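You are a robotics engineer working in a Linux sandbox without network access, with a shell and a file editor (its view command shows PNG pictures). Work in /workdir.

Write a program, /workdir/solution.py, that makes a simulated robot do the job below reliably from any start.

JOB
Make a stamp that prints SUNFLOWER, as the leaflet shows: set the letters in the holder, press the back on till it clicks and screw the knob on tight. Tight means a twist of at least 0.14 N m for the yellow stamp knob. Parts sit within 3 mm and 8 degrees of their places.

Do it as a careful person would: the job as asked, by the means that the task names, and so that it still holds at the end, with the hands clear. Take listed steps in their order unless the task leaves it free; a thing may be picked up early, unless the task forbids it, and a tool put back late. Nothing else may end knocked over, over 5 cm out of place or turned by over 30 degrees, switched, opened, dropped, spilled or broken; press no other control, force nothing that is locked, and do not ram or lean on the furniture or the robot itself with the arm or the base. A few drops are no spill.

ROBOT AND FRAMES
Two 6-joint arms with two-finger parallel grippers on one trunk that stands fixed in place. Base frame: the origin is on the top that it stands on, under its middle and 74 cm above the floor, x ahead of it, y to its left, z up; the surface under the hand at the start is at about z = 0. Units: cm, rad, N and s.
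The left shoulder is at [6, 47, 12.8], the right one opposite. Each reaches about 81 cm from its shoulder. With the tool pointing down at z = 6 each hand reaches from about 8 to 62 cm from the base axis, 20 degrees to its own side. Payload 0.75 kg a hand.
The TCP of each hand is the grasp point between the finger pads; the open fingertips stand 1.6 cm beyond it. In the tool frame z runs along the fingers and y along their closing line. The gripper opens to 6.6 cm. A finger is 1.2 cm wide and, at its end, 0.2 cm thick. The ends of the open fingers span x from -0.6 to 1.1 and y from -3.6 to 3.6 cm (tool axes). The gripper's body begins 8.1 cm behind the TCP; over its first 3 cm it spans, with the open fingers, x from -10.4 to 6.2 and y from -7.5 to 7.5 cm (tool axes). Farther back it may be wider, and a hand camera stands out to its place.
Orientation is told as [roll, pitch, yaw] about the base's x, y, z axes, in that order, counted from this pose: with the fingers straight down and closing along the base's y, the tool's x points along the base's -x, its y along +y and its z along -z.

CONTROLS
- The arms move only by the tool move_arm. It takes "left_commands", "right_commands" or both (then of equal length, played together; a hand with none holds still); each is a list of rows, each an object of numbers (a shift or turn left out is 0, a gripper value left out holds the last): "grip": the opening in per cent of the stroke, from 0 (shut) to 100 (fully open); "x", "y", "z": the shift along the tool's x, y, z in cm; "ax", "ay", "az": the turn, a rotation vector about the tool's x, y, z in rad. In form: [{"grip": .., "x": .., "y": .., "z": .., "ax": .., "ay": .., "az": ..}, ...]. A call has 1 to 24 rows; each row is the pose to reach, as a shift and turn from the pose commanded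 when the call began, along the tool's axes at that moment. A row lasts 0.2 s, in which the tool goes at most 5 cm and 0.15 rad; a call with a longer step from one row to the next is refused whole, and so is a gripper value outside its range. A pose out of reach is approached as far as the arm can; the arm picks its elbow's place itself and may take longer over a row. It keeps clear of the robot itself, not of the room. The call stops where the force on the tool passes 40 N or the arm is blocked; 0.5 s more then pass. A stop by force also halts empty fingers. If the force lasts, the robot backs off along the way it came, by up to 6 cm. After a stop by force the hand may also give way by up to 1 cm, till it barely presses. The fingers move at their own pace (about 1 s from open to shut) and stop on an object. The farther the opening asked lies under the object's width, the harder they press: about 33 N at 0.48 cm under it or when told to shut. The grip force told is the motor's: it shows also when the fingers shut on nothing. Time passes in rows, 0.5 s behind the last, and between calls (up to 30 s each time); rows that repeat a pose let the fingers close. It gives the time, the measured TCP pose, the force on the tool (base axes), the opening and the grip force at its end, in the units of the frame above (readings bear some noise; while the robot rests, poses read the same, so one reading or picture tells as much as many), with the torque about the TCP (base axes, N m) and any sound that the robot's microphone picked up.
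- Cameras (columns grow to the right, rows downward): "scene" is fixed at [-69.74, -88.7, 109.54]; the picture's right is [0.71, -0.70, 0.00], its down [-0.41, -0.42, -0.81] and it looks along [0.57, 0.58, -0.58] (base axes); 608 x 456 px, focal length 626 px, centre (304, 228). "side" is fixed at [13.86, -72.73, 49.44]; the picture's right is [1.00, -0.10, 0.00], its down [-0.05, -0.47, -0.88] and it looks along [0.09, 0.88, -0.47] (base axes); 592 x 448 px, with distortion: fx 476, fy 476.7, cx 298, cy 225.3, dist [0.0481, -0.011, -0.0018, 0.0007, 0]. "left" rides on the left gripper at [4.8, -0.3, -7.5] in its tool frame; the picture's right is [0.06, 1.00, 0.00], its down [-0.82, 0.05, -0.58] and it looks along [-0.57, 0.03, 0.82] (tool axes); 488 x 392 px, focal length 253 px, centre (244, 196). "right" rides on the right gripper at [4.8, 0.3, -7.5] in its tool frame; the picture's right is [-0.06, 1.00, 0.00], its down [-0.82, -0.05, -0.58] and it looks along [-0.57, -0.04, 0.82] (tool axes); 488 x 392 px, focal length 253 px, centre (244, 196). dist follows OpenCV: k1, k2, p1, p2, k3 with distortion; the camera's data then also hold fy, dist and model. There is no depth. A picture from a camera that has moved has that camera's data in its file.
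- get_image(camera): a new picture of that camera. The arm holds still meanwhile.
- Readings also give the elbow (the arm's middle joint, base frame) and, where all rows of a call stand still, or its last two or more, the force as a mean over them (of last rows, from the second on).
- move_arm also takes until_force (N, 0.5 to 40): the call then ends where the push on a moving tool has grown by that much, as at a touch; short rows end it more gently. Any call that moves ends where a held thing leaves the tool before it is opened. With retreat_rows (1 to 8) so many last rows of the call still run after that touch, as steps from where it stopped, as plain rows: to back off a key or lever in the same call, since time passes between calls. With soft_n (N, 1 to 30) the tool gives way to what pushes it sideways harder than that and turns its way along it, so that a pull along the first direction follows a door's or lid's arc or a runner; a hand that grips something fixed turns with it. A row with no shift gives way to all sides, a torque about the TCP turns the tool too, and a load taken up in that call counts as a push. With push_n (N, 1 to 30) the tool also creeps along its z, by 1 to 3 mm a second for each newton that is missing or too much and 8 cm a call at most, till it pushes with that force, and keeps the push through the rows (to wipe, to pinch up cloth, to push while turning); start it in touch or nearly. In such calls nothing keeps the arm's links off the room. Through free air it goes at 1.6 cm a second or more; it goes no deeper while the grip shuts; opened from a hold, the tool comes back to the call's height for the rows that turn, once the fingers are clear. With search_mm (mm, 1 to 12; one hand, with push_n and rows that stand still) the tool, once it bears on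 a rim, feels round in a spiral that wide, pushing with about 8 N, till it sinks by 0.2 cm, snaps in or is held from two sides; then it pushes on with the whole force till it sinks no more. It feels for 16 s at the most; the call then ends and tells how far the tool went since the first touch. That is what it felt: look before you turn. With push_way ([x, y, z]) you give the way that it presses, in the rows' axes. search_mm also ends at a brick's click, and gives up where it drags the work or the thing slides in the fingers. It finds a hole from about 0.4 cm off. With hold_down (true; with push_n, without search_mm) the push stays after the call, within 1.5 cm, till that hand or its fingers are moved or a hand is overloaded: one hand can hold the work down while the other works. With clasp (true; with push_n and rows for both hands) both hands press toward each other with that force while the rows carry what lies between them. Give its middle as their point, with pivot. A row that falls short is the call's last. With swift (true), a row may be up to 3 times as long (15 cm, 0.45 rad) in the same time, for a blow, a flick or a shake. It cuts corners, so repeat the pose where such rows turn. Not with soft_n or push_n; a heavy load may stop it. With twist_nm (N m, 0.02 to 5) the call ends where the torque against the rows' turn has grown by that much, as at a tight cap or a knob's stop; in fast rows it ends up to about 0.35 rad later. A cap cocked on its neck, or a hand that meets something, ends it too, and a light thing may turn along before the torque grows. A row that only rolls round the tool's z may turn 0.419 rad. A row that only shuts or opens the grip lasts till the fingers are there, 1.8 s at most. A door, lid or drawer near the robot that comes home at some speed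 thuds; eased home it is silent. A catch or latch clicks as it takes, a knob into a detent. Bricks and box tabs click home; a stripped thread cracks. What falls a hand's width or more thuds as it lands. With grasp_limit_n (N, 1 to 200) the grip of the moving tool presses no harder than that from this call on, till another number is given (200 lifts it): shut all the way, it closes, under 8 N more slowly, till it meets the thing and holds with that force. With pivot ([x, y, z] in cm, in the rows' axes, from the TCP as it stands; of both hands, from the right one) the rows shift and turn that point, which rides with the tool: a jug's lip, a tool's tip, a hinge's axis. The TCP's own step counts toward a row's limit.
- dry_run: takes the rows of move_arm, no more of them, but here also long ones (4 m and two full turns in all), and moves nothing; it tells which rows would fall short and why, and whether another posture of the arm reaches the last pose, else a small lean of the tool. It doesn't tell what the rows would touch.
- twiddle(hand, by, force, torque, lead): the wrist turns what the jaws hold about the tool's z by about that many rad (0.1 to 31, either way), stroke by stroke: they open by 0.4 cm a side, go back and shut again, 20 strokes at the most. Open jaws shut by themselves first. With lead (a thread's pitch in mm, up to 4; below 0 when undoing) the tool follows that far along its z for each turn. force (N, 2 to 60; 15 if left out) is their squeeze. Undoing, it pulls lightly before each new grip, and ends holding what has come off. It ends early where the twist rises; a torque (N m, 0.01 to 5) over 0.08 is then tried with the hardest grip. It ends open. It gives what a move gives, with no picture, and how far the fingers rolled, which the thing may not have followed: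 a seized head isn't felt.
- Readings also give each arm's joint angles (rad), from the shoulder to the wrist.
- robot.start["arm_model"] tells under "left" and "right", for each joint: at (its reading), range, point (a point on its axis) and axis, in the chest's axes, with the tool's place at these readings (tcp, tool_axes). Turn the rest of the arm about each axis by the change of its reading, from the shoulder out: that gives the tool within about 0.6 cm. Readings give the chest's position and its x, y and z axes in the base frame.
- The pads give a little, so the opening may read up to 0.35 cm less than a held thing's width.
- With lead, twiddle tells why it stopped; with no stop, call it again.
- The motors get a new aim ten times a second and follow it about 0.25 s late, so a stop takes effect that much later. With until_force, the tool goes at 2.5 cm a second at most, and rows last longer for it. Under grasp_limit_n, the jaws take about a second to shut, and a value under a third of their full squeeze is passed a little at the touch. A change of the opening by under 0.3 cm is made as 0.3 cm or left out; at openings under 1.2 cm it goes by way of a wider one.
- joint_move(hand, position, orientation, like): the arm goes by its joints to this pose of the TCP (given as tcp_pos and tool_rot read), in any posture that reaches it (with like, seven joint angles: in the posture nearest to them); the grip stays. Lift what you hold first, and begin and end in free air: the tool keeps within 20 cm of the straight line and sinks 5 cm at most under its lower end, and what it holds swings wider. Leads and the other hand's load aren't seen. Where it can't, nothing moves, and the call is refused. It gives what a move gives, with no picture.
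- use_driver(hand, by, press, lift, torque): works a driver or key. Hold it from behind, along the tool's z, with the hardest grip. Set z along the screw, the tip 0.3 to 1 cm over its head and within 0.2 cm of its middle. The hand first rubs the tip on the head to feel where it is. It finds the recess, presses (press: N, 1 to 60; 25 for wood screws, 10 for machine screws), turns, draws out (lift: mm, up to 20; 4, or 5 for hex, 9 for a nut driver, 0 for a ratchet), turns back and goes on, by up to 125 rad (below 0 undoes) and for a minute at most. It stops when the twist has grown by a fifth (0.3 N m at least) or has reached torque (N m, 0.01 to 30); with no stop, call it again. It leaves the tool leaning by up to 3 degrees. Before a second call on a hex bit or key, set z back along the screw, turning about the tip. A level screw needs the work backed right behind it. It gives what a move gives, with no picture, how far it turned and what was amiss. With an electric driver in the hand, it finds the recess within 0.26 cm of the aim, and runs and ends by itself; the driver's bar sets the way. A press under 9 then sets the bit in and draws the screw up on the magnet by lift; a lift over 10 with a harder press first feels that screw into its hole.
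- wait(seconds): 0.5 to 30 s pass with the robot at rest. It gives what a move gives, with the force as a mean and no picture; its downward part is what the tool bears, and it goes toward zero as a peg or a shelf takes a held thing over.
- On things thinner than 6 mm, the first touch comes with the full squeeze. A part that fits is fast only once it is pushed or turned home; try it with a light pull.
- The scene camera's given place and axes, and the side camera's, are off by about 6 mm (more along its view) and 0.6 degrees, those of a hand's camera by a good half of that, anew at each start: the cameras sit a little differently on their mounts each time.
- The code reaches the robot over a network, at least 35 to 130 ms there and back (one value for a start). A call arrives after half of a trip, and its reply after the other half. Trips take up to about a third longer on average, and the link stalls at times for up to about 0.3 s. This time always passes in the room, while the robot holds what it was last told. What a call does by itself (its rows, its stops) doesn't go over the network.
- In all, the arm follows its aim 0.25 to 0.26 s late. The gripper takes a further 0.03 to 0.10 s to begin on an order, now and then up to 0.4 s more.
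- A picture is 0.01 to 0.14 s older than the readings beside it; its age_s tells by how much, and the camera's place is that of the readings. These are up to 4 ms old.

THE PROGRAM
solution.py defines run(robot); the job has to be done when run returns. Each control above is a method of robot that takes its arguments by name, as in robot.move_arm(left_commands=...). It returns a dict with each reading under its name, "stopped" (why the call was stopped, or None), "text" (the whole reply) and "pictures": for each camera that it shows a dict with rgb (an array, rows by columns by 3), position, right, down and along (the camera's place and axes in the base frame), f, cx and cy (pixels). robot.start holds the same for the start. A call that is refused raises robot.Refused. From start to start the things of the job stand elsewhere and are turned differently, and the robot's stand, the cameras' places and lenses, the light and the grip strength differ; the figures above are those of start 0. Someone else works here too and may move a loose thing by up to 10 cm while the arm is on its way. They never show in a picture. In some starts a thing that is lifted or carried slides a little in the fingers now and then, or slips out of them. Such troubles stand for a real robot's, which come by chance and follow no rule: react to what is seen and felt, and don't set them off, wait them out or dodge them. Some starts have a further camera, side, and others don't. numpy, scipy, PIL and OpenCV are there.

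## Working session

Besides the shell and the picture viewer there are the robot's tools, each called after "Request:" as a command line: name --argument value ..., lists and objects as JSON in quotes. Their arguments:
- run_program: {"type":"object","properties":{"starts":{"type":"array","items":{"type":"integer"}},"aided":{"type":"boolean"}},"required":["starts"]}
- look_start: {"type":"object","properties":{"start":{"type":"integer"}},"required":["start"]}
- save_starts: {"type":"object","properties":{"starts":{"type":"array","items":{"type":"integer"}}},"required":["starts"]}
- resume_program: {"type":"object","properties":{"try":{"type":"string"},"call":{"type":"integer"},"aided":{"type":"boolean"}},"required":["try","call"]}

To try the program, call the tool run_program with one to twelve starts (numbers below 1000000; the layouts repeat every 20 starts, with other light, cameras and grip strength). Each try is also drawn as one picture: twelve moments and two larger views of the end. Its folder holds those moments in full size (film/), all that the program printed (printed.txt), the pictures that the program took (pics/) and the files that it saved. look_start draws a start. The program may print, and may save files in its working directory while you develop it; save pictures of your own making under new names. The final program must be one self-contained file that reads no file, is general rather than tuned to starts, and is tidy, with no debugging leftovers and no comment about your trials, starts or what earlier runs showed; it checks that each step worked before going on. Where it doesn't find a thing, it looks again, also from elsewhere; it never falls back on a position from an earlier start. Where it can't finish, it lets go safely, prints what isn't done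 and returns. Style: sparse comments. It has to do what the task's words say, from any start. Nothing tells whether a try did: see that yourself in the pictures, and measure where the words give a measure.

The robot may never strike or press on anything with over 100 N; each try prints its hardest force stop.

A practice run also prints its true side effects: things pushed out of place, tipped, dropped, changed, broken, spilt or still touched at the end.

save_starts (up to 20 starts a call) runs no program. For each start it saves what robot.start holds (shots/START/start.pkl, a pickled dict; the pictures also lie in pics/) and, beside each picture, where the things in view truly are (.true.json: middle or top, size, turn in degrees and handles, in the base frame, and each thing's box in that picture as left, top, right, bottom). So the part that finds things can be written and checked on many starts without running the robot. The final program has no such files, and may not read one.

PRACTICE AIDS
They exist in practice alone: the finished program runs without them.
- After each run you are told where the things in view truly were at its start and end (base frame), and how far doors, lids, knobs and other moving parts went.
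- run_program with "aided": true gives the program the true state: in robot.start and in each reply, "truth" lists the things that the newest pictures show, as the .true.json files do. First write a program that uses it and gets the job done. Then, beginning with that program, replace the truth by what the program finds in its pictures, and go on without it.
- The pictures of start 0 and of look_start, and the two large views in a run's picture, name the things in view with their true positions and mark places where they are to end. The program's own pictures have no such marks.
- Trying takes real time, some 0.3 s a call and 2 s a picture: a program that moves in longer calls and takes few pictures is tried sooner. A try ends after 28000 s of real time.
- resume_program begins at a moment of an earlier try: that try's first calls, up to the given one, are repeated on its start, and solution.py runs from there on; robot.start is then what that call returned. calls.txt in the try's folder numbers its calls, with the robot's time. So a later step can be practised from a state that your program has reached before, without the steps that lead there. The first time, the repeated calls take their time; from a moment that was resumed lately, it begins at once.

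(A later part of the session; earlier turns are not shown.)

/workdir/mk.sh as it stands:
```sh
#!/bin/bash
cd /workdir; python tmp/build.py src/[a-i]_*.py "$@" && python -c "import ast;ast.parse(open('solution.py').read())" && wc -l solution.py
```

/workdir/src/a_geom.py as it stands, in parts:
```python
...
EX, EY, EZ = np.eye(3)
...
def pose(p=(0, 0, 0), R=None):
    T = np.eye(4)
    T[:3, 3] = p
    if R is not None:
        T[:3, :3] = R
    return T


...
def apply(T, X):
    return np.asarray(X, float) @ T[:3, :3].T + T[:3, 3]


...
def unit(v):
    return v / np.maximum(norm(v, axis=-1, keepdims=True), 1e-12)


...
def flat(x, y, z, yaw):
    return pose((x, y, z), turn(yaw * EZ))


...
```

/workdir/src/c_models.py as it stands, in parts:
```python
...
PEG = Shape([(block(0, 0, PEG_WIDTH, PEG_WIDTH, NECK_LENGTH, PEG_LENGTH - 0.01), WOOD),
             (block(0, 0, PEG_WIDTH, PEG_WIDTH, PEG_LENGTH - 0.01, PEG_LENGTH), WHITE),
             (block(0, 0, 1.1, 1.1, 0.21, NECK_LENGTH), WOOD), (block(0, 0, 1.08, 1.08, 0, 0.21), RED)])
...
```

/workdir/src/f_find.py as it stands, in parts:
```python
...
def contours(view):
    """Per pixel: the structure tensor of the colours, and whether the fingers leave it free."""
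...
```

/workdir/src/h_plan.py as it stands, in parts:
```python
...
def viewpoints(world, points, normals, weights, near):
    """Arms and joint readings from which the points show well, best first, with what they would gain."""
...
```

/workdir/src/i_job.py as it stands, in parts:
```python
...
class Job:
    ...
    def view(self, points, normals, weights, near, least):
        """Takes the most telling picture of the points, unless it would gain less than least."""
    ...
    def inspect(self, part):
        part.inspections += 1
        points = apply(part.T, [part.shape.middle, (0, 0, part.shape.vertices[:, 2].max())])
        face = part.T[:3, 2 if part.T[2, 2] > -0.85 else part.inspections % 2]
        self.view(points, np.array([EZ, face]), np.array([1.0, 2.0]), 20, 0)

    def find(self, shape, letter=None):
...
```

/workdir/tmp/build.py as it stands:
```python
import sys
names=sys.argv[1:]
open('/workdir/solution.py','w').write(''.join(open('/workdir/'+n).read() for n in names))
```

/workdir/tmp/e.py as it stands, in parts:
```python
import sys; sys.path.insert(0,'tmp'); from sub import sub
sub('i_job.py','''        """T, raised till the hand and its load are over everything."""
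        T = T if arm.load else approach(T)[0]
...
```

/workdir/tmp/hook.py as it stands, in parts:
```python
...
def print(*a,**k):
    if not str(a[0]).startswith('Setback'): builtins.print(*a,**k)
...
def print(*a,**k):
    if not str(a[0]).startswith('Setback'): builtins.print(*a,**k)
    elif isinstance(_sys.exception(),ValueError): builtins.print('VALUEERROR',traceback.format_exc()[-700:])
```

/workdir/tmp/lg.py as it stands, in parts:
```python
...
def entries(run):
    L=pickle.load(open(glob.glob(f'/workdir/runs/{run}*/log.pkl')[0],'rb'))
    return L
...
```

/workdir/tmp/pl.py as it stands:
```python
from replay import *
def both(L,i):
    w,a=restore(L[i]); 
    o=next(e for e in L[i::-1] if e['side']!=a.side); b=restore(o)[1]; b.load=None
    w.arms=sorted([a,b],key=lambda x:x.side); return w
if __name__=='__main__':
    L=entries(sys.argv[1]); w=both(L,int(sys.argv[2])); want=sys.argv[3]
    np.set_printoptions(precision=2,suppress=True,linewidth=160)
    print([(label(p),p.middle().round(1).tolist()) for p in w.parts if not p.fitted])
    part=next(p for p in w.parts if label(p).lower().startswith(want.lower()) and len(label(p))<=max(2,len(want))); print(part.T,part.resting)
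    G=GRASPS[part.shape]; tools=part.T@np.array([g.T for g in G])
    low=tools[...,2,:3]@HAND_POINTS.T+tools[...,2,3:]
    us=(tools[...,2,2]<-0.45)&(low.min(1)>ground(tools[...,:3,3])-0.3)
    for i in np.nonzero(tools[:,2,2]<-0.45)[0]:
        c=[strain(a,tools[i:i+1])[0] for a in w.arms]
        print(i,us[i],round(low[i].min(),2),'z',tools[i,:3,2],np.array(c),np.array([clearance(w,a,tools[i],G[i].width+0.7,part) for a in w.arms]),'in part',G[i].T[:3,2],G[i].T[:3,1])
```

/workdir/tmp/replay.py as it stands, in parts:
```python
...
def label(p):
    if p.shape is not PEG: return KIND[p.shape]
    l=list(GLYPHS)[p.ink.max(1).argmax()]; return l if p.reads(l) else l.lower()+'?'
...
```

```bash
cd /workdir; cp old/sol_good_037.py solution.py; cmp solution.py runs/037_start521/solution.py && echo restored; diff -r src old/src_e22 && echo src same; awk '$1>=50 && $1<=260' runs/038_start534/log.txt | cut -c1-190 | head -70
```

```text
restored
src same
  52.4 c35 look 9 r 0.8s 0.89/437 h93 mv [0.3, -0.2, -0.1] back~:0.97/1 S:0.99/s1 E:0.80/e1 +s?:0.00/d7
  52.4 c35 >> set_letter 1
  52.4 c35 >> inspect s?
  60.6 c38 look 10 l 1.2s 0.95/706 h0 mv [1.3, 0.1, 0.6] F:0.97/f1 E:0.78/e1 D:0.90/d2
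  60.6 c38 >> inspect o?
  68.5 c41 look 11 r 0.6s 0.91/569 h194 mv [-0.2, 0.3, 0.3] a?:1.00/a1 F:0.94/f1 O:1.00/o1 back~:0.97/1
  68.5 c41 >> inspect w?
  71.5 c43 look 12 r 1.8s 0.88/816 h68 mv [0.8, 0.8, 0.2] a?:0.90/a1 O:0.90/o1 back~:0.94/1 Y:0.96/y1 W:1.00/w1 S:0.92/s1 knob:0.76/1 E:1.00/e1
  71.5 c43 >> scan 8
  76.3 c45 look 13 r 2.7s 0.94/613 h30 mv [-0.7, -0.0, -0.7] W:0.90/w1 +l?:0.00/l1 +s?:0.00/r1
  76.3 c45 >> inspect s?
  81.3 c47 look 14 r 1.1s 0.86/388 h215 mv [-0.7, 0.2, 0.8] a?:1.00/a1 F:0.91/f1 back~:1.00/1 S:1.00/s1 E:0.89/e1 D:0.82/d2 L:1.00/l1 R:0.96/r1 +u?:0.00/u1 +N:0.00/n1
  81.3 c47 >> inspect u?
  84.4 c49 look 15 r 1.0s 0.82/489 h238 mv [0.5, 0.0, -1.0] a?:0.93/a1 F:1.00/f1 O:0.93/o1 S:1.00/s1 E:0.85/e1 D:0.84/d2 L:1.00/l1 R:0.98/r1 u?:0.94/u1 N:0.98/n1
  84.4 c49 PLAN u? [-21.86, 1.18, 0.74] up0.00 left pitch -30.06 cost 0.25 ('stop', [7.5, -7.6, 1.6], np.float64(0.0)) 2.5s
  98.9 c53 look 16 l 3.3s 0.89/135 h0 mv [-1.2, -1.3, -1.6] L:0.94/l1 R:0.96/r1 u?:0.97/u2
 105.8 c55 look 17 l 0.8s 0.97/72 h0 mv [2.5, 0.8, 3.2]  LOST u?:0.16/n60
 105.8 c55 SETBACK it is not where it was seen ['fetch', 'g', 'pick', 'recheck']
 109.1 c56 >> set_letter 1
 109.1 c56 >> scan 8
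 111.3 c58 look 18 l 4.6s 0.94/271 h128 mv [-0.8, 0.0, -2.1] S:0.98/s1 L:0.97/l1 R:0.69/r1 N:0.96/n1 +u?:0.00/u1
 111.3 c58 >> inspect u?
 118.9 c60 look 19 l 3.3s 1.00/0 h0 mv [-0.5, 0.3, 0.3] u?:1.00/u1
 118.9 c60 PLAN u? [-29.49, 4.01, 0.74] up-0.00 left pitch -45.34 cost 2.49 ('stop', [4.2, 16.2, 1.6], np.float64(0.0)) 8.0s
 135.2 c63 look 20 l 3.9s 0.83/25 h0 mv [-1.5, -1.4, -0.1] L:0.87/l1 u?:0.97/u1
 143.1 c65 look 21 l 0.5s 1.00/0 h0 mv [1.4, 0.6, -0.5] u?:0.81/u1
 147.2 c68 look 22 l 3.4s 0.87/41 h0 mv [-1.3, -0.9, 0.7] L:0.87/l1 u?*:0.75/u3
 147.2 c68    picked 1.4 [2.4, -3.6, 1.3, -311.8, 15.9, -41.4]
 147.2 c68 >> put_down
 158.6 c71 look 23 l 0.7s 0.90/331 h0 mv [1.9, 1.1, 0.2] A:0.92/a1 F:0.98/f1 u?*:0.71/u2
 161.5 c73 look 24 l 0.8s 0.92/294 h0 mv [0.0, -0.0, 0.1] A:0.94/a1 u?*:0.88/u2
 167.5 c77 look 25 l 0.6s 0.89/337 h0 mv [0.0, 0.1, 0.1] A:0.90/a1 F:0.99/f1 u?:0.90/u1
 167.5 c77 PLAN u? [4.77, 17.9, 1.64] up0.00 left pitch 30.0 cost 0.25 ('stop', [6.5, 14.8, 0.9], np.float64(1.0)) 1.6s
 173.8 c80 look 26 l 2.4s 0.94/531 h0 mv [-0.1, -0.1, 0.1] A:0.95/a1 back~:0.97/0 u?:1.00/u1
 178.8 c82 look 27 l 0.4s 0.81/271 h0 mv [-0.2, -0.1, -0.2] A:0.94/a1 u?:0.95/u1
 185.0 c88 look 28 l 2.1s 0.95/468 h0 mv [0.0, 0.2, 0.2] A:0.96/a1 back~:0.98/0 u?*:0.99/u2
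 185.0 c88    picked 1.4 [-0.7, -0.1, 1.2, -1.8, -5.2, 0.5]
 185.0 c88 >> put_down
 194.4 c91 look 29 l 0.5s 0.70/265 h31 mv [-0.3, 0.4, -0.3] O:0.86/o1 back~:0.97/0 knob:0.79/1 u?*:0.92/u1
 197.4 c93 look 30 l 0.7s 0.71/272 h20 mv [0.1, -0.1, 0.7] O:1.00/o1 back~:0.94/1 Y:1.00/y1 knob:0.83/1 u?*:0.86/u1
 203.6 c97 look 31 l 0.8s 0.65/237 h25 mv [-0.2, 0.2, -0.4] O:0.87/o1 back~:0.93/1 knob:0.88/1 U:0.90/u1
 203.6 c97 PLAN U [6.62, 14.86, 3.06] up1.00 left pitch -15.1 cost 0.0 final 0.0s
 209.2 c100 look 32 l 0.7s 0.92/373 h0 mv [0.4, -0.0, -0.0] back~:1.00/1 U:0.97/u1
 212.0 c102 look 33 l 0.6s 0.88/332 h0 mv [-0.1, 0.0, 0.2] back~:0.98/1 U:0.99/u1
 218.2 c108 look 34 l 0.8s 0.89/298 h32 mv [-0.2, 0.0, -0.1] back~:0.99/0 U*:0.87/u1
 218.2 c108    picked 1.4 [-0.5, -0.0, -1.0, -3.2, -1.4, -2.0]
 221.4 c110 look 35 l 2.7s 0.88/328 h93 mv [0.1, 0.0, -0.6] back~:0.99/0 Y:0.89/y1 W:0.84/w1 S:0.83/s1 N:1.00/n1 U*:0.99/u1
 226.0 c112 look 36 l 1.9s 0.91/292 h109 mv [-0.1, -0.0, 0.1] back~:0.99/0 Y:0.92/y1 W:0.76/w1 S:1.00/s1 N:0.98/n1 U*:0.99/u1
 226.0 c112    lower [0.1, 1.0, 44.5, 3.9, 5.3, 0.1] [0.7, -0.4, 1.7]
 229.7 c114 look 37 l 2.8s 0.85/265 h127 mv [0.1, 0.1, -0.0] back~:0.99/0 Y:0.97/y1 W:0.72/w1 S:0.96/s1 N:1.00/n1 U*:0.98/u1
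 235.0 c117    lower [-0.6, -0.2, 27.2, 1.1, 0.4, -0.6] [2.6, -3.9, 0.0]
 235.0 c117    before [-0.6, -0.2, 27.2, 1.1, 0.4, -0.6] [2.6, -3.9, 0.0]
 242.0 c123    felt [0.3, -0.0, 7.2, 2.7, -0.1, 2.6] [0.9, -1.9, 1.7]
 246.4 c127 look 38 l 2.7s 0.86/318 h154 mv [-0.0, -0.1, -0.1] back~:0.99/0 Y:1.00/y1 W:0.82/w1 S:0.98/s1 N:1.00/n1 U:0.98/u1
 246.4 c127 >> set_letter 2
 246.4 c127 PLAN N [-19.41, 6.65, 0.74] up-0.00 left pitch -14.96 cost 0.25 ('stop', [3.2, 17.5, 1.6], np.float64(0.0)) 2.6s
 255.1 c130 look 39 l 3.5s 0.96/179 h0 mv [-0.7, 0.1, 0.3] R:0.69/r1 N:0.87/n1
```

```bash
cd /workdir; python - <<'EOF'
import sys; sys.path.insert(0,'tmp'); from sub import sub
sub('i_job.py','''        part.inspections += 1
        points = apply(part.T, [part.shape.middle, (0, 0, part.shape.vertices[:, 2].max())])
        face = part.T[:3, 2 if part.T[2, 2] > -0.85 else part.inspections % 2]
        self.view(points, np.array([EZ, face]), np.array([1.0, 2.0]), 20, 0)
''','''        """Looks from close by at the part's head or, as a fallen peg's print may be there, at its sides."""
        part.inspections += 1
        x, y, head = part.T[:3, :3].T
        side = min(x, y, key=lambda axis: abs(axis[2])) if head[2] > -0.85 else (x, y)[part.inspections % 2]
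        aside = 2.0 * (head[2] < (0.85 if part.shape is PEG else -0.85))
        points = apply(part.T, [part.shape.middle] + 3 * [(0, 0, part.shape.vertices[:, 2].max())])
        self.view(points, np.array([EZ, head, side, -side]), np.array([1, 2, aside, aside]), 20, 0)
''')
EOF
cat > tmp/q.py <<'EOF'
from pl import *
L=entries('038_start534'); w=both(L,15)
for a in w.arms: a.window=cv2.blur(cv2.erode(contours(a.lens)[...,3],np.ones((21,21))),(9,9))
def best(points,normals,weights):
    for g,arm,T in viewpoints(w,points,normals,weights,20): return arm,T@arm.mount
def readable(part,cam):
    x,y,h=part.T[:3,:3].T; side=min(x,y,key=lambda a:abs(a[2])); p=apply(part.T,(0,0,3.6)); r=cam[:3,3]-p
    return max(unit(r)@h,abs(unit(r)@side))
rng=np.random.default_rng(1); part=next(p for p in w.parts if label(p)=='u?'); T0=part.T.copy(); res=[]
for k in range(40):
    T=T0 if k<4 else flat(*rng.uniform((-28,-20),(-17,20)),0,rng.uniform(0,6.3))@pose(-T0[:3,3]*(1,1,0))@T0
    part.T=T; part.inspections=0; got=[]
    pts=apply(T,[PEG.middle,(0,0,4.3)]); r=best(pts,np.array([EZ,T[:3,2]]),np.array([1.,2.])); got.append(readable(part,r[1]) if r else -1)
    job=Job.__new__(Job); job.world=w; job.view=lambda p,n,ww,*_: got.append(readable(part,r[1]) if (r:=best(p,n,ww)) else -1); job.inspect(part)
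    res.append(got)
res=np.array(res); print(res[:4].round(2).tolist()); print('facing<0.35 old,new',(res<.35).sum(0),'median',np.median(res,0).round(2),'min',res.min(0).round(2))
EOF
python tmp/q.py; awk 'length>120' src/*.py
```

```text
[[0.28, 0.6], [0.37, 0.45], [0.02, 0.61], [0.46, 0.54]]
facing<0.35 old,new [15  3] median [0.43 0.54] min [0.01 0.02]
```

```bash
cd /workdir; cp -r src old/src_e23; ./mk.sh; cp solution.py old/sol_e23.py; diff old/sol_good_037.py solution.py; python -c "import solution"
```

```text
2142 solution.py
1759a1760
>         """Looks from close by at the part's head or, as a fallen peg's print may be there, at its sides."""
1761,1763c1762,1766
<         points = apply(part.T, [part.shape.middle, (0, 0, part.shape.vertices[:, 2].max())])
<         face = part.T[:3, 2 if part.T[2, 2] > -0.85 else part.inspections % 2]
<         self.view(points, np.array([EZ, face]), np.array([1.0, 2.0]), 20, 0)
---
>         x, y, head = part.T[:3, :3].T
>         side = min(x, y, key=lambda axis: abs(axis[2])) if head[2] > -0.85 else (x, y)[part.inspections % 2]
>         aside = 2.0 * (head[2] < (0.85 if part.shape is PEG else -0.85))
>         points = apply(part.T, [part.shape.middle] + 3 * [(0, 0, part.shape.vertices[:, 2].max())])
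>         self.view(points, np.array([EZ, head, side, -side]), np.array([1, 2, aside, aside]), 20, 0)
```

Request:
run_program --starts '[554,574,545,543,548,557,540,541,546,549]'

```text
start 554: the program ran to its end; ended at 918 s after 517 calls; force stops 0; side effects: none; picture: runs/039_start554/film.png
truly, at the start (base frame, cm): letter o peg middle [38.1, -3.5, 3.1], turned 6.0 degrees; letter f peg middle [34.4, 32.2, 3.1], turned 135.0 degrees; letter s peg middle [44.7, -3.0, 3.1], turned -11.0 degrees; letter w peg middle [36.6, -28.4, 3.1], turned 82.0 degrees; letter e peg middle [26.2, 16.0, 3.1], turned -170.0 degrees; letter r peg middle [23.1, -3.1, 3.1], turned -115.0 degrees; letter n peg middle [17.1, 9.6, 0.8], turned -128.0 degrees; letter l peg middle [18.2, -3.6, 2.2], turned -163.0 degrees; letter u peg middle [14.7, 4.1, 0.8], turned -124.0 degrees; stamp back middle [43.4, 9.8, 2.0], turned 40.0 degrees; yellow stamp knob middle [36.0, -14.1, 2.7], turned -137.0 degrees; letter a peg middle [33.5, 24.5, 3.3], turned -90.0 degrees; letter y peg middle [33.5, -18.5, 3.3], turned -90.0 degrees; letter d peg middle [26.5, 29.0, 3.3], turned -90.0 degrees; letter holder middle [29.0, 3.0, 4.1], turned -90.0 degrees; stamp board middle [36.5, 3.0, 1.4], turned -90.0 degrees
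truly, at the end (base frame, cm): letter o peg middle [29.0, 1.2, 3.4], turned 90.0 degrees; letter f peg middle [29.0, 4.7, 3.4], turned -90.0 degrees; letter s peg middle [29.1, 10.0, 3.4], turned 90.0 degrees; letter w peg middle [29.0, -0.5, 3.4], turned -90.0 degrees; letter e peg middle [29.0, -2.3, 3.4], turned -90.0 degrees; letter r peg middle [29.0, -4.0, 3.4], turned -90.0 degrees; letter n peg middle [29.0, 6.5, 3.4], turned -90.0 degrees; letter l peg middle [29.0, 3.0, 3.4], turned -90.0 degrees; letter u peg middle [29.0, 8.3, 3.4], turned -90.0 degrees; stamp back middle [29.0, 3.0, 6.6], turned -90.0 degrees; yellow stamp knob middle [29.0, 3.0, 8.5], turned -143.0 degrees; letter d peg middle [26.5, 29.0, 3.3], turned -90.0 degrees; letter a peg middle [33.5, 24.5, 3.3], turned -90.0 degrees; letter y peg middle [33.5, -18.5, 3.3], turned -90.0 degrees

start 574: the program ran to its end; ended at 868 s after 492 calls; force stops 0; side effects: none; picture: runs/039_start574/film.png
truly, at the start (base frame, cm): letter o peg middle [38.1, -3.5, 3.1], turned 6.0 degrees; letter f peg middle [34.4, 32.2, 3.1], turned 135.0 degrees; letter s peg middle [44.7, -3.0, 3.1], turned -11.0 degrees; letter w peg middle [36.6, -28.4, 3.1], turned 82.0 degrees; letter e peg middle [26.2, 16.0, 3.1], turned -170.0 degrees; letter r peg middle [23.1, -3.1, 3.1], turned -115.0 degrees; letter n peg middle [17.1, 9.6, 0.8], turned -128.0 degrees; letter l peg middle [18.2, -3.6, 2.2], turned -163.0 degrees; letter u peg middle [14.7, 4.1, 0.8], turned -124.0 degrees; stamp back middle [43.4, 9.8, 2.0], turned 40.0 degrees; yellow stamp knob middle [36.0, -14.1, 2.7], turned -137.0 degrees; letter y peg middle [33.5, -18.5, 3.3], turned -90.0 degrees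; letter a peg middle [33.5, 24.5, 3.3], turned -90.0 degrees; letter holder middle [29.0, 3.0, 4.1], turned -90.0 degrees; letter d peg middle [26.5, 29.0, 3.3], turned -90.0 degrees; stamp board middle [36.5, 3.0, 1.4], turned -90.0 degrees
truly, at the end (base frame, cm): letter o peg middle [29.0, 1.2, 3.4], turned 90.0 degrees; letter f peg middle [29.0, 4.7, 3.4], turned -90.0 degrees; letter s peg middle [29.0, 10.0, 3.4], turned 90.0 degrees; letter w peg middle [29.0, -0.5, 3.4], turned -90.0 degrees; letter e peg middle [29.0, -2.3, 3.4], turned -90.0 degrees; letter r peg middle [29.0, -4.0, 3.4], turned -90.0 degrees; letter n peg middle [29.0, 6.5, 3.4], turned -90.0 degrees; letter l peg middle [29.0, 3.0, 3.4], turned -90.0 degrees; letter u peg middle [29.0, 8.2, 3.4], turned -90.0 degrees; stamp back middle [29.0, 3.0, 6.6], turned -90.0 degrees; yellow stamp knob middle [29.0, 3.0, 8.5], turned -100.0 degrees; letter d peg middle [26.5, 29.0, 3.3], turned -90.0 degrees; letter a peg middle [33.5, 24.5, 3.3], turned -90.0 degrees; letter y peg middle [33.5, -18.5, 3.3], turned -90.0 degrees
Setback while the letter L is not set: stopped in row 7 (left hand): the held thing left the tool; the commanded pose is now the measured one

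start 545: the program ran to its end; ended at 1091 s after 539 calls; force stops 0; side effects: none; picture: runs/039_start545/film.png
truly, at the start (base frame, cm): letter o peg middle [30.7, 8.5, 3.1], turned 119.0 degrees; letter f peg middle [28.5, 29.0, 3.3], turned -90.0 degrees; letter s peg middle [28.9, -7.9, 3.1], turned 146.0 degrees; letter w peg middle [33.0, -30.0, 3.1], turned -59.0 degrees; letter e peg middle [11.2, 9.6, 0.8], turned 81.0 degrees; letter r peg middle [18.4, 1.8, 3.1], turned 35.0 degrees; letter n peg middle [13.5, -16.4, 0.8], turned -49.0 degrees; letter l peg middle [12.7, -5.8, 2.2], turned 38.0 degrees; letter u peg middle [16.1, -5.2, 3.1], turned -144.0 degrees; stamp back middle [36.5, 23.5, 2.0], turned 65.0 degrees; yellow stamp knob middle [42.9, -3.6, 2.7], turned -99.0 degrees; letter y peg middle [28.5, -18.5, 3.3], turned -90.0 degrees; letter a peg middle [28.5, 24.5, 3.3], turned -90.0 degrees; letter holder middle [24.0, 3.0, 4.1], turned -90.0 degrees; stamp board middle [31.5, 3.0, 1.4], turned -90.0 degrees; letter d peg middle [21.5, 29.0, 3.3], turned -90.0 degrees
truly, at the end (base frame, cm): letter o peg middle [24.0, 1.2, 3.4], turned 90.0 degrees; letter f peg middle [24.0, 4.7, 3.4], turned -90.0 degrees; letter s peg middle [24.0, 10.0, 3.4], turned 90.0 degrees; letter w peg middle [24.0, -0.5, 3.4], turned -90.0 degrees; letter e peg middle [24.0, -2.3, 3.4], turned -90.0 degrees; letter r peg middle [24.0, -4.0, 3.4], turned -90.0 degrees; letter n peg middle [24.0, 6.5, 3.4], turned -91.0 degrees; letter l peg middle [24.0, 3.0, 3.4], turned -90.0 degrees; letter u peg middle [24.1, 8.2, 3.4], turned -90.0 degrees; stamp back middle [24.0, 3.0, 6.6], turned 90.0 degrees; yellow stamp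 knob middle [24.0, 3.0, 8.5], turned -26.0 degrees; letter d peg middle [21.5, 29.0, 3.3], turned -90.0 degrees; letter a peg middle [28.5, 24.5, 3.3], turned -90.0 degrees; letter y peg middle [28.5, -18.5, 3.3], turned -90.0 degrees
Setback while the knob is not tight: it is not on the stud

start 543: the program ran to its end; ended at 751 s after 421 calls; force stops 0; side effects: none; picture: runs/039_start543/film.png
truly, at the start (base frame, cm): letter o peg middle [34.5, 12.7, 3.1], turned -47.0 degrees; letter f peg middle [32.8, 30.0, 3.1], turned 125.0 degrees; letter s peg middle [37.7, -15.5, 3.1], turned 18.0 degrees; letter w peg middle [31.5, -24.6, 3.1], turned -37.0 degrees; letter e peg middle [16.0, 10.6, 3.1], turned -160.0 degrees; letter r peg middle [16.8, 2.4, 3.1], turned -24.0 degrees; letter n peg middle [17.1, -2.1, 3.1], turned 38.0 degrees; letter l peg middle [25.6, -31.7, 3.1], turned 98.0 degrees; letter u peg middle [12.9, -10.9, 0.8], turned 88.0 degrees; stamp back middle [36.9, 5.0, 2.0], turned -16.0 degrees; yellow stamp knob middle [32.0, -11.3, 2.7], turned -180.0 degrees; letter y peg middle [28.5, -23.5, 3.3], turned -90.0 degrees; letter a peg middle [28.5, 19.5, 3.3], turned -90.0 degrees; letter holder middle [24.0, -2.0, 4.1], turned -90.0 degrees; letter d peg middle [21.5, 24.0, 3.3], turned -90.0 degrees; stamp board middle [31.5, -2.0, 1.4], turned -90.0 degrees
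truly, at the end (base frame, cm): letter o peg middle [24.0, -3.7, 3.4], turned -90.0 degrees; letter f peg middle [24.0, -0.2, 3.4], turned -90.0 degrees; letter s peg middle [24.0, 5.0, 3.4], turned 90.0 degrees; letter w peg middle [24.0, -5.4, 3.4], turned -90.0 degrees; letter e peg middle [24.0, -7.2, 3.4], turned -90.0 degrees; letter r peg middle [24.0, -9.0, 3.4], turned -90.0 degrees; letter n peg middle [24.0, 1.5, 3.4], turned 90.0 degrees; letter l peg middle [24.0, -1.9, 3.4], turned -90.0 degrees; letter u peg middle [24.0, 3.3, 3.4], turned -90.0 degrees; stamp back middle [24.0, -1.9, 6.6], turned -90.0 degrees; yellow stamp knob middle [24.0, -1.9, 8.5], turned 3.0 degrees; letter y peg middle [28.5, -23.5, 3.3], turned -90.0 degrees; letter d peg middle [21.5, 24.0, 3.3], turned -90.0 degrees; letter a peg middle [28.5, 19.5, 3.3], turned -90.0 degrees

start 548: the program ran to its end; ended at 940 s after 473 calls; force stops 0; side effects: none; picture: runs/039_start548/film.png
truly, at the start (base frame, cm): letter o peg middle [32.4, 25.8, 3.1], turned 19.0 degrees; letter f peg middle [33.5, 48.3, 3.1], turned -52.0 degrees; letter s peg middle [34.1, 5.9, 3.1], turned 8.0 degrees; letter w peg middle [36.0, -15.7, 3.1], turned 6.0 degrees; letter e peg middle [20.9, 28.8, 3.1], turned -18.0 degrees; letter r peg middle [16.8, 32.9, 2.2], turned 137.0 degrees; letter n peg middle [17.3, -2.8, 2.2], turned 165.0 degrees; letter l peg middle [15.5, 18.1, 0.8], turned -150.0 degrees; letter u peg middle [21.0, 3.8, 3.1], turned -113.0 degrees; stamp back middle [45.6, 21.7, 2.0], turned 64.0 degrees; yellow stamp knob middle [45.3, -3.8, 2.7], turned -145.0 degrees; letter y peg middle [33.5, -8.5, 3.3], turned -90.0 degrees; letter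 a peg middle [33.5, 34.5, 3.3], turned -90.0 degrees; letter d peg middle [26.5, 39.0, 3.3], turned -90.0 degrees; letter holder middle [29.0, 13.0, 4.1], turned -90.0 degrees; stamp board middle [36.5, 13.0, 1.4], turned -90.0 degrees
truly, at the end (base frame, cm): letter o peg middle [29.0, 11.2, 3.4], turned -90.0 degrees; letter f peg middle [29.0, 14.7, 3.4], turned -90.0 degrees; letter s peg middle [29.0, 20.0, 3.4], turned -90.0 degrees; letter w peg middle [29.0, 9.5, 3.4], turned -90.0 degrees; letter e peg middle [29.0, 7.7, 3.4], turned -90.0 degrees; letter r peg middle [29.0, 5.9, 3.4], turned -90.0 degrees; letter n peg middle [29.0, 16.5, 3.4], turned -90.0 degrees; letter l peg middle [29.0, 13.0, 3.4], turned -90.0 degrees; letter u peg middle [29.0, 18.3, 3.4], turned -90.0 degrees; stamp back middle [29.0, 13.0, 6.6], turned 90.0 degrees; yellow stamp knob middle [29.0, 13.0, 8.5], turned 13.0 degrees; letter d peg middle [26.5, 39.0, 3.3], turned -90.0 degrees; letter a peg middle [33.5, 34.5, 3.3], turned -90.0 degrees; letter holder middle [29.0, 13.0, 4.1], turned -90.0 degrees

start 557: the program ran to its end; ended at 720 s after 402 calls; force stops 0; side effects: none; picture: runs/039_start557/film.png
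truly, at the start (base frame, cm): letter o peg middle [44.0, 30.2, 3.1], turned 60.0 degrees; letter f peg middle [36.4, 35.9, 3.1], turned -16.0 degrees; letter s peg middle [48.7, 17.1, 3.1], turned -81.0 degrees; letter w peg middle [36.6, -17.9, 3.1], turned -147.0 degrees; letter e peg middle [25.2, 15.7, 3.1], turned -164.0 degrees; letter r peg middle [22.6, 36.5, 3.1], turned -18.0 degrees; letter n peg middle [17.5, 10.6, 2.2], turned -83.0 degrees; letter l peg middle [27.5, 0.2, 2.4], turned -90.0 degrees; letter u peg middle [18.6, 6.7, 2.2], turned 49.0 degrees; stamp back middle [39.5, 17.0, 2.8], turned -90.0 degrees; yellow stamp knob middle [34.4, 7.8, 2.7], turned -76.0 degrees; letter y peg middle [33.5, -8.5, 3.3], turned -90.0 degrees; letter holder middle [29.0, 13.0, 4.1], turned -90.0 degrees; stamp board middle [36.5, 13.0, 1.4], turned -90.0 degrees; letter d peg middle [26.5, 39.0, 3.3], turned -90.0 degrees; letter a peg middle [33.5, 34.5, 3.3], turned -90.0 degrees
truly, at the end (base frame, cm): letter o peg middle [29.0, 11.3, 3.4], turned -90.0 degrees; letter f peg middle [29.0, 14.8, 3.4], turned -90.0 degrees; letter s peg middle [29.0, 20.0, 3.4], turned -90.0 degrees; letter w peg middle [29.0, 9.6, 3.4], turned -90.0 degrees; letter e peg middle [29.0, 7.8, 3.4], turned -90.0 degrees; letter r peg middle [29.0, 6.1, 3.4], turned -90.0 degrees; letter n peg middle [29.0, 16.6, 3.4], turned -90.0 degrees; letter l peg middle [29.0, 13.1, 3.4], turned -90.0 degrees; letter u peg middle [29.0, 18.3, 3.4], turned -90.0 degrees; stamp back middle [29.0, 13.1, 6.6], turned -90.0 degrees; yellow stamp knob middle [29.0, 13.1, 8.5], turned 34.0 degrees; letter d peg middle [26.5, 39.0, 3.3], turned -90.0 degrees; letter a peg middle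 [33.5, 34.5, 3.3], turned -90.0 degrees; letter holder middle [29.0, 13.1, 4.1], turned -90.0 degrees; stamp board middle [36.5, 13.0, 1.4], turned -90.0 degrees

start 540: the program ran to its end; ended at 668 s after 388 calls; force stops 0; side effects: none; picture: runs/039_start540/film.png
truly, at the start (base frame, cm): letter o peg middle [45.2, 13.8, 3.1], turned 159.0 degrees; letter f peg middle [33.3, 33.3, 3.1], turned -78.0 degrees; letter s peg middle [39.5, -11.0, 3.1], turned -136.0 degrees; letter w peg middle [31.9, -9.4, 3.1], turned 165.0 degrees; letter e peg middle [17.5, 8.4, 2.2], turned -113.0 degrees; letter r peg middle [29.5, 27.0, 3.1], turned 16.0 degrees; letter n peg middle [19.6, 19.5, 2.2], turned -80.0 degrees; letter l peg middle [25.0, -0.5, 3.1], turned -165.0 degrees; letter u peg middle [17.3, -19.6, 2.2], turned 101.0 degrees; stamp back middle [44.5, -2.8, 2.0], turned -91.0 degrees; yellow stamp knob middle [34.3, 6.8, 2.7], turned -151.0 degrees; letter y peg middle [33.5, -18.5, 3.3], turned -90.0 degrees; letter a peg middle [33.5, 24.5, 3.3], turned -90.0 degrees; letter d peg middle [26.5, 29.0, 3.3], turned -90.0 degrees; letter holder middle [29.0, 3.0, 4.1], turned -90.0 degrees; stamp board middle [36.5, 3.0, 1.4], turned -90.0 degrees
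truly, at the end (base frame, cm): letter o peg middle [29.0, 1.3, 3.4], turned 90.0 degrees; letter f peg middle [29.0, 4.8, 3.4], turned -91.0 degrees; letter s peg middle [29.1, 10.1, 3.4], turned -90.0 degrees; letter w peg middle [29.0, -0.5, 3.4], turned -89.0 degrees; letter e peg middle [29.0, -2.2, 3.4], turned -90.0 degrees; letter r peg middle [29.0, -4.0, 3.4], turned -90.0 degrees; letter n peg middle [29.0, 6.6, 3.4], turned -90.0 degrees; letter l peg middle [29.0, 3.1, 3.4], turned -90.0 degrees; letter u peg middle [29.0, 8.3, 3.4], turned -90.0 degrees; stamp back middle [29.0, 3.0, 6.6], turned -90.0 degrees; yellow stamp knob middle [29.0, 3.0, 8.5], turned -21.0 degrees; letter d peg middle [26.5, 29.0, 3.3], turned -90.0 degrees; letter a peg middle [33.5, 24.5, 3.3], turned -90.0 degrees; letter y peg middle [33.5, -18.5, 3.3], turned -90.0 degrees

start 541: the program ran to its end; ended at 694 s after 398 calls; force stops 0; side effects: none; picture: runs/039_start541/film.png
truly, at the start (base frame, cm): letter o peg middle [43.8, 3.4, 3.1], turned -107.0 degrees; letter f peg middle [38.4, 35.7, 3.1], turned 5.0 degrees; letter s peg middle [44.9, -16.6, 3.1], turned 125.0 degrees; letter w peg middle [37.5, -19.5, 3.1], turned 110.0 degrees; letter e peg middle [29.0, 17.1, 3.1], turned 127.0 degrees; letter r peg middle [21.6, 24.3, 3.1], turned 16.0 degrees; letter n peg middle [23.7, -21.1, 3.1], turned 0.0 degrees; letter l peg middle [28.9, -12.5, 3.1], turned 105.0 degrees; letter u peg middle [22.5, -5.7, 3.1], turned 59.0 degrees; stamp back middle [39.8, 14.8, 2.7], turned 87.0 degrees; yellow stamp knob middle [42.6, -10.1, 2.7], turned -76.0 degrees; letter holder middle [29.0, 3.0, 4.1], turned -90.0 degrees; stamp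 board middle [36.5, 3.0, 1.4], turned -90.0 degrees; letter y peg middle [33.5, -18.5, 3.3], turned -90.0 degrees; letter a peg middle [33.5, 24.5, 3.3], turned -90.0 degrees; letter d peg middle [26.5, 29.0, 3.3], turned -90.0 degrees
truly, at the end (base frame, cm): letter o peg middle [29.0, 1.2, 3.4], turned -90.0 degrees; letter f peg middle [29.0, 4.7, 3.4], turned -90.0 degrees; letter s peg middle [29.0, 10.0, 3.4], turned 90.0 degrees; letter w peg middle [29.0, -0.5, 3.4], turned -90.0 degrees; letter e peg middle [29.0, -2.3, 3.4], turned -90.0 degrees; letter n peg middle [29.0, 6.5, 3.4], turned 90.0 degrees; letter l peg middle [29.0, 3.0, 3.4], turned -90.0 degrees; letter u peg middle [29.0, 8.3, 3.4], turned -90.0 degrees; stamp back middle [29.0, 3.0, 6.6], turned 90.0 degrees; yellow stamp knob middle [29.0, 3.0, 8.5], turned 21.0 degrees; letter d peg middle [26.5, 29.0, 3.3], turned -90.0 degrees; letter a peg middle [33.5, 24.5, 3.3], turned -90.0 degrees; letter y peg middle [33.5, -18.5, 3.3], turned -90.0 degrees

start 546: the program ran to its end; ended at 626 s after 394 calls; force stops 0; side effects: none; picture: runs/039_start546/film.png
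truly, at the start (base frame, cm): letter o peg middle [47.4, -11.9, 3.1], turned 98.0 degrees; letter f peg middle [33.6, 23.0, 3.1], turned 113.0 degrees; letter s peg middle [38.1, -15.9, 3.1], turned -154.0 degrees; letter w peg middle [36.1, -38.8, 3.1], turned -96.0 degrees; letter e peg middle [19.6, 2.7, 2.2], turned -70.0 degrees; letter r peg middle [22.3, -10.1, 3.1], turned 24.0 degrees; letter n peg middle [28.3, -36.4, 3.1], turned -144.0 degrees; letter l peg middle [17.0, -0.9, 2.2], turned -165.0 degrees; letter u peg middle [19.7, -16.5, 2.2], turned 174.0 degrees; stamp back middle [36.5, -0.4, 2.0], turned 89.0 degrees; yellow stamp knob middle [45.9, -19.6, 2.7], turned -64.0 degrees; letter y peg middle [33.5, -28.5, 3.3], turned -90.0 degrees; letter holder middle [29.0, -7.0, 4.1], turned -90.0 degrees; letter d peg middle [26.5, 19.0, 3.3], turned -90.0 degrees; stamp board middle [36.5, -7.0, 1.4], turned -90.0 degrees; letter a peg middle [33.5, 14.5, 3.3], turned -90.0 degrees
truly, at the end (base frame, cm): letter o peg middle [29.0, -8.8, 3.4], turned 90.0 degrees; letter f peg middle [29.0, -5.3, 3.4], turned -90.0 degrees; letter s peg middle [29.0, 0.0, 3.4], turned -90.0 degrees; letter w peg middle [29.0, -10.5, 3.4], turned -90.0 degrees; letter e peg middle [28.9, -12.3, 3.4], turned -90.0 degrees; letter r peg middle [28.9, -14.0, 3.4], turned -90.0 degrees; letter n peg middle [29.0, -3.5, 3.4], turned -90.0 degrees; letter l peg middle [29.0, -7.0, 3.4], turned -90.0 degrees; letter u peg middle [29.0, -1.8, 3.4], turned -90.0 degrees; stamp back middle [29.0, -7.0, 6.6], turned 90.0 degrees; yellow stamp knob middle [29.0, -7.0, 8.5], turned 130.0 degrees; letter y peg middle [33.5, -28.5, 3.3], turned -90.0 degrees; letter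 d peg middle [26.5, 19.0, 3.3], turned -90.0 degrees; letter a peg middle [33.5, 14.5, 3.3], turned -90.0 degrees

start 549: the program ran to its end; ended at 751 s after 393 calls; force stops 0; side effects: none; picture: runs/039_start549/film.png
truly, at the start (base frame, cm): letter o peg middle [31.7, 19.5, 3.1], turned 94.0 degrees; letter f peg middle [31.9, 30.3, 3.1], turned 82.0 degrees; letter s peg middle [34.0, -21.1, 3.1], turned -115.0 degrees; letter w peg middle [28.6, -31.4, 3.1], turned 165.0 degrees; letter e peg middle [11.7, -15.3, 2.2], turned 2.0 degrees; letter r peg middle [12.6, -3.0, 2.2], turned 81.0 degrees; letter n peg middle [19.3, -3.6, 3.1], turned -177.0 degrees; letter l peg middle [25.4, -27.7, 3.1], turned 148.0 degrees; letter u peg middle [17.7, 4.5, 3.1], turned -9.0 degrees; stamp back middle [37.8, -0.5, 2.0], turned 149.0 degrees; yellow stamp knob middle [35.5, -9.8, 2.7], turned -98.0 degrees; letter y peg middle [28.5, -23.5, 3.3], turned -90.0 degrees; letter a peg middle [28.5, 19.5, 3.3], turned -90.0 degrees; letter holder middle [24.0, -2.0, 4.1], turned -90.0 degrees; stamp board middle [31.5, -2.0, 1.4], turned -90.0 degrees; stamp leaflet middle [58.3, -2.0, 13.3], turned -90.0 degrees
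truly, at the end (base frame, cm): letter o peg middle [24.0, -3.7, 3.4], turned 90.0 degrees; letter f peg middle [24.0, -0.2, 3.4], turned -90.0 degrees; letter s peg middle [24.0, 5.0, 3.4], turned -90.0 degrees; letter w peg middle [24.0, -5.5, 3.4], turned -90.0 degrees; letter e peg middle [24.0, -7.2, 3.4], turned -90.0 degrees; letter r peg middle [24.0, -9.0, 3.4], turned -90.0 degrees; letter n peg middle [24.0, 1.6, 3.4], turned 90.0 degrees; letter l peg middle [24.0, -1.9, 3.4], turned -90.0 degrees; letter u peg middle [24.0, 3.3, 3.4], turned -90.0 degrees; stamp back middle [24.0, -2.0, 6.6], turned -90.0 degrees; yellow stamp knob middle [24.0, -2.0, 8.5], turned 77.0 degrees; letter y peg middle [28.5, -23.5, 3.3], turned -90.0 degrees; letter d peg middle [21.5, 24.0, 3.3], turned -90.0 degrees; letter a peg middle [28.5, 19.5, 3.3], turned -90.0 degrees
```

```bash
cd /workdir; cmp solution.py old/sol_e23.py && echo same; cat tmp/ends.py; echo ----; cat tmp/q2.py; ls -d */039_start* 2>/dev/null || ls | head -50
```

```text
same
import glob,cv2,numpy as np,sys
ims=[]
for d in sorted(glob.glob(f'runs/{sys.argv[1]}_start*')):
    im=cv2.imread(sorted(glob.glob(d+'/film/*.png'))[-1]); im=cv2.resize(im[40:],(400,274),interpolation=cv2.INTER_AREA); cv2.putText(im,d[-3:],(3,16),0,.6,(0,0,255),2); ims.append(im)
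while len(ims)%4: ims.append(ims[0]*0)
cv2.imwrite('tmp/a.png',np.vstack([np.hstack(ims[i:i+4]) for i in range(0,len(ims),4)]))
----
import glob,cv2,numpy as np,json,sys
def pics(s): return sorted(glob.glob(f'runs/03[67]_start{s}/pics/*_left.png')+glob.glob(f'runs/03[67]_start{s}/pics/*_right.png'),key=lambda f:int(f.split('/')[-1].split('_')[0]))
def sheet(fs,cols,out,sc=.5):
    ims=[]
    for f in fs:
        im=cv2.imread(f); im=cv2.resize(im[::-1,::-1] if 'pics' in f else im,(int(488*sc),int(392*sc)),interpolation=cv2.INTER_AREA); cv2.putText(im,f.split('/')[1][-3:]+' '+f.split('/')[-1][:-4],(3,14),0,.45,(0,0,255),1); ims.append(im)
    while len(ims)%cols: ims.append(ims[0]*0)
    cv2.imwrite(out,np.vstack([np.hstack(ims[i:i+cols]) for i in range(0,len(ims),cols)]))
if __name__=='__main__':
    sheet(pics(502)[-30:-18]+pics(516)[-33:-21],6,'tmp/a.png')
    sheet(pics(500)[36:72],6,'tmp/b.png')
runs/039_start540
runs/039_start541
runs/039_start543
runs/039_start545
runs/039_start546
runs/039_start548
runs/039_start549
runs/039_start554
runs/039_start557
runs/039_start574
```

```bash
cd /workdir; python tmp/ends.py 039; ls runs/039_start541 runs/039_start541/film; cat runs/039_start541/printed.txt; echo ---; cat runs/039_start545/printed.txt; echo ---; cat runs/039_start574/printed.txt; ls runs/039_start541/pics | tail -30
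```

```text
runs/039_start541:
calls.txt
film
film.png
pics
printed.txt
solution.py

runs/039_start541/film:
00_0s.png
01_30s.png
02_71s.png
03_100s.png
04_126s.png
05_157s.png
06_228s.png
07_284s.png
08_356s.png
09_438s.png
10_606s.png
11_694s.png
---
Setback while the knob is not tight: it is not on the stud
---
Setback while the letter L is not set: stopped in row 7 (left hand): the held thing left the tool; the commanded pose is now the measured one
349_left.json
349_left.png
351_left.json
351_left.png
355_left.json
355_left.png
357_left.json
357_left.png
359_left.json
359_left.png
366_left.json
366_left.png
370_left.json
370_left.png
372_left.json
372_left.png
378_left.json
378_left.png
389_left.json
389_left.png
396_left.json
396_left.png
405_left.json
405_left.png
414_left.json
414_left.png
420_left.json
420_left.png
443_left.json
443_left.png
```

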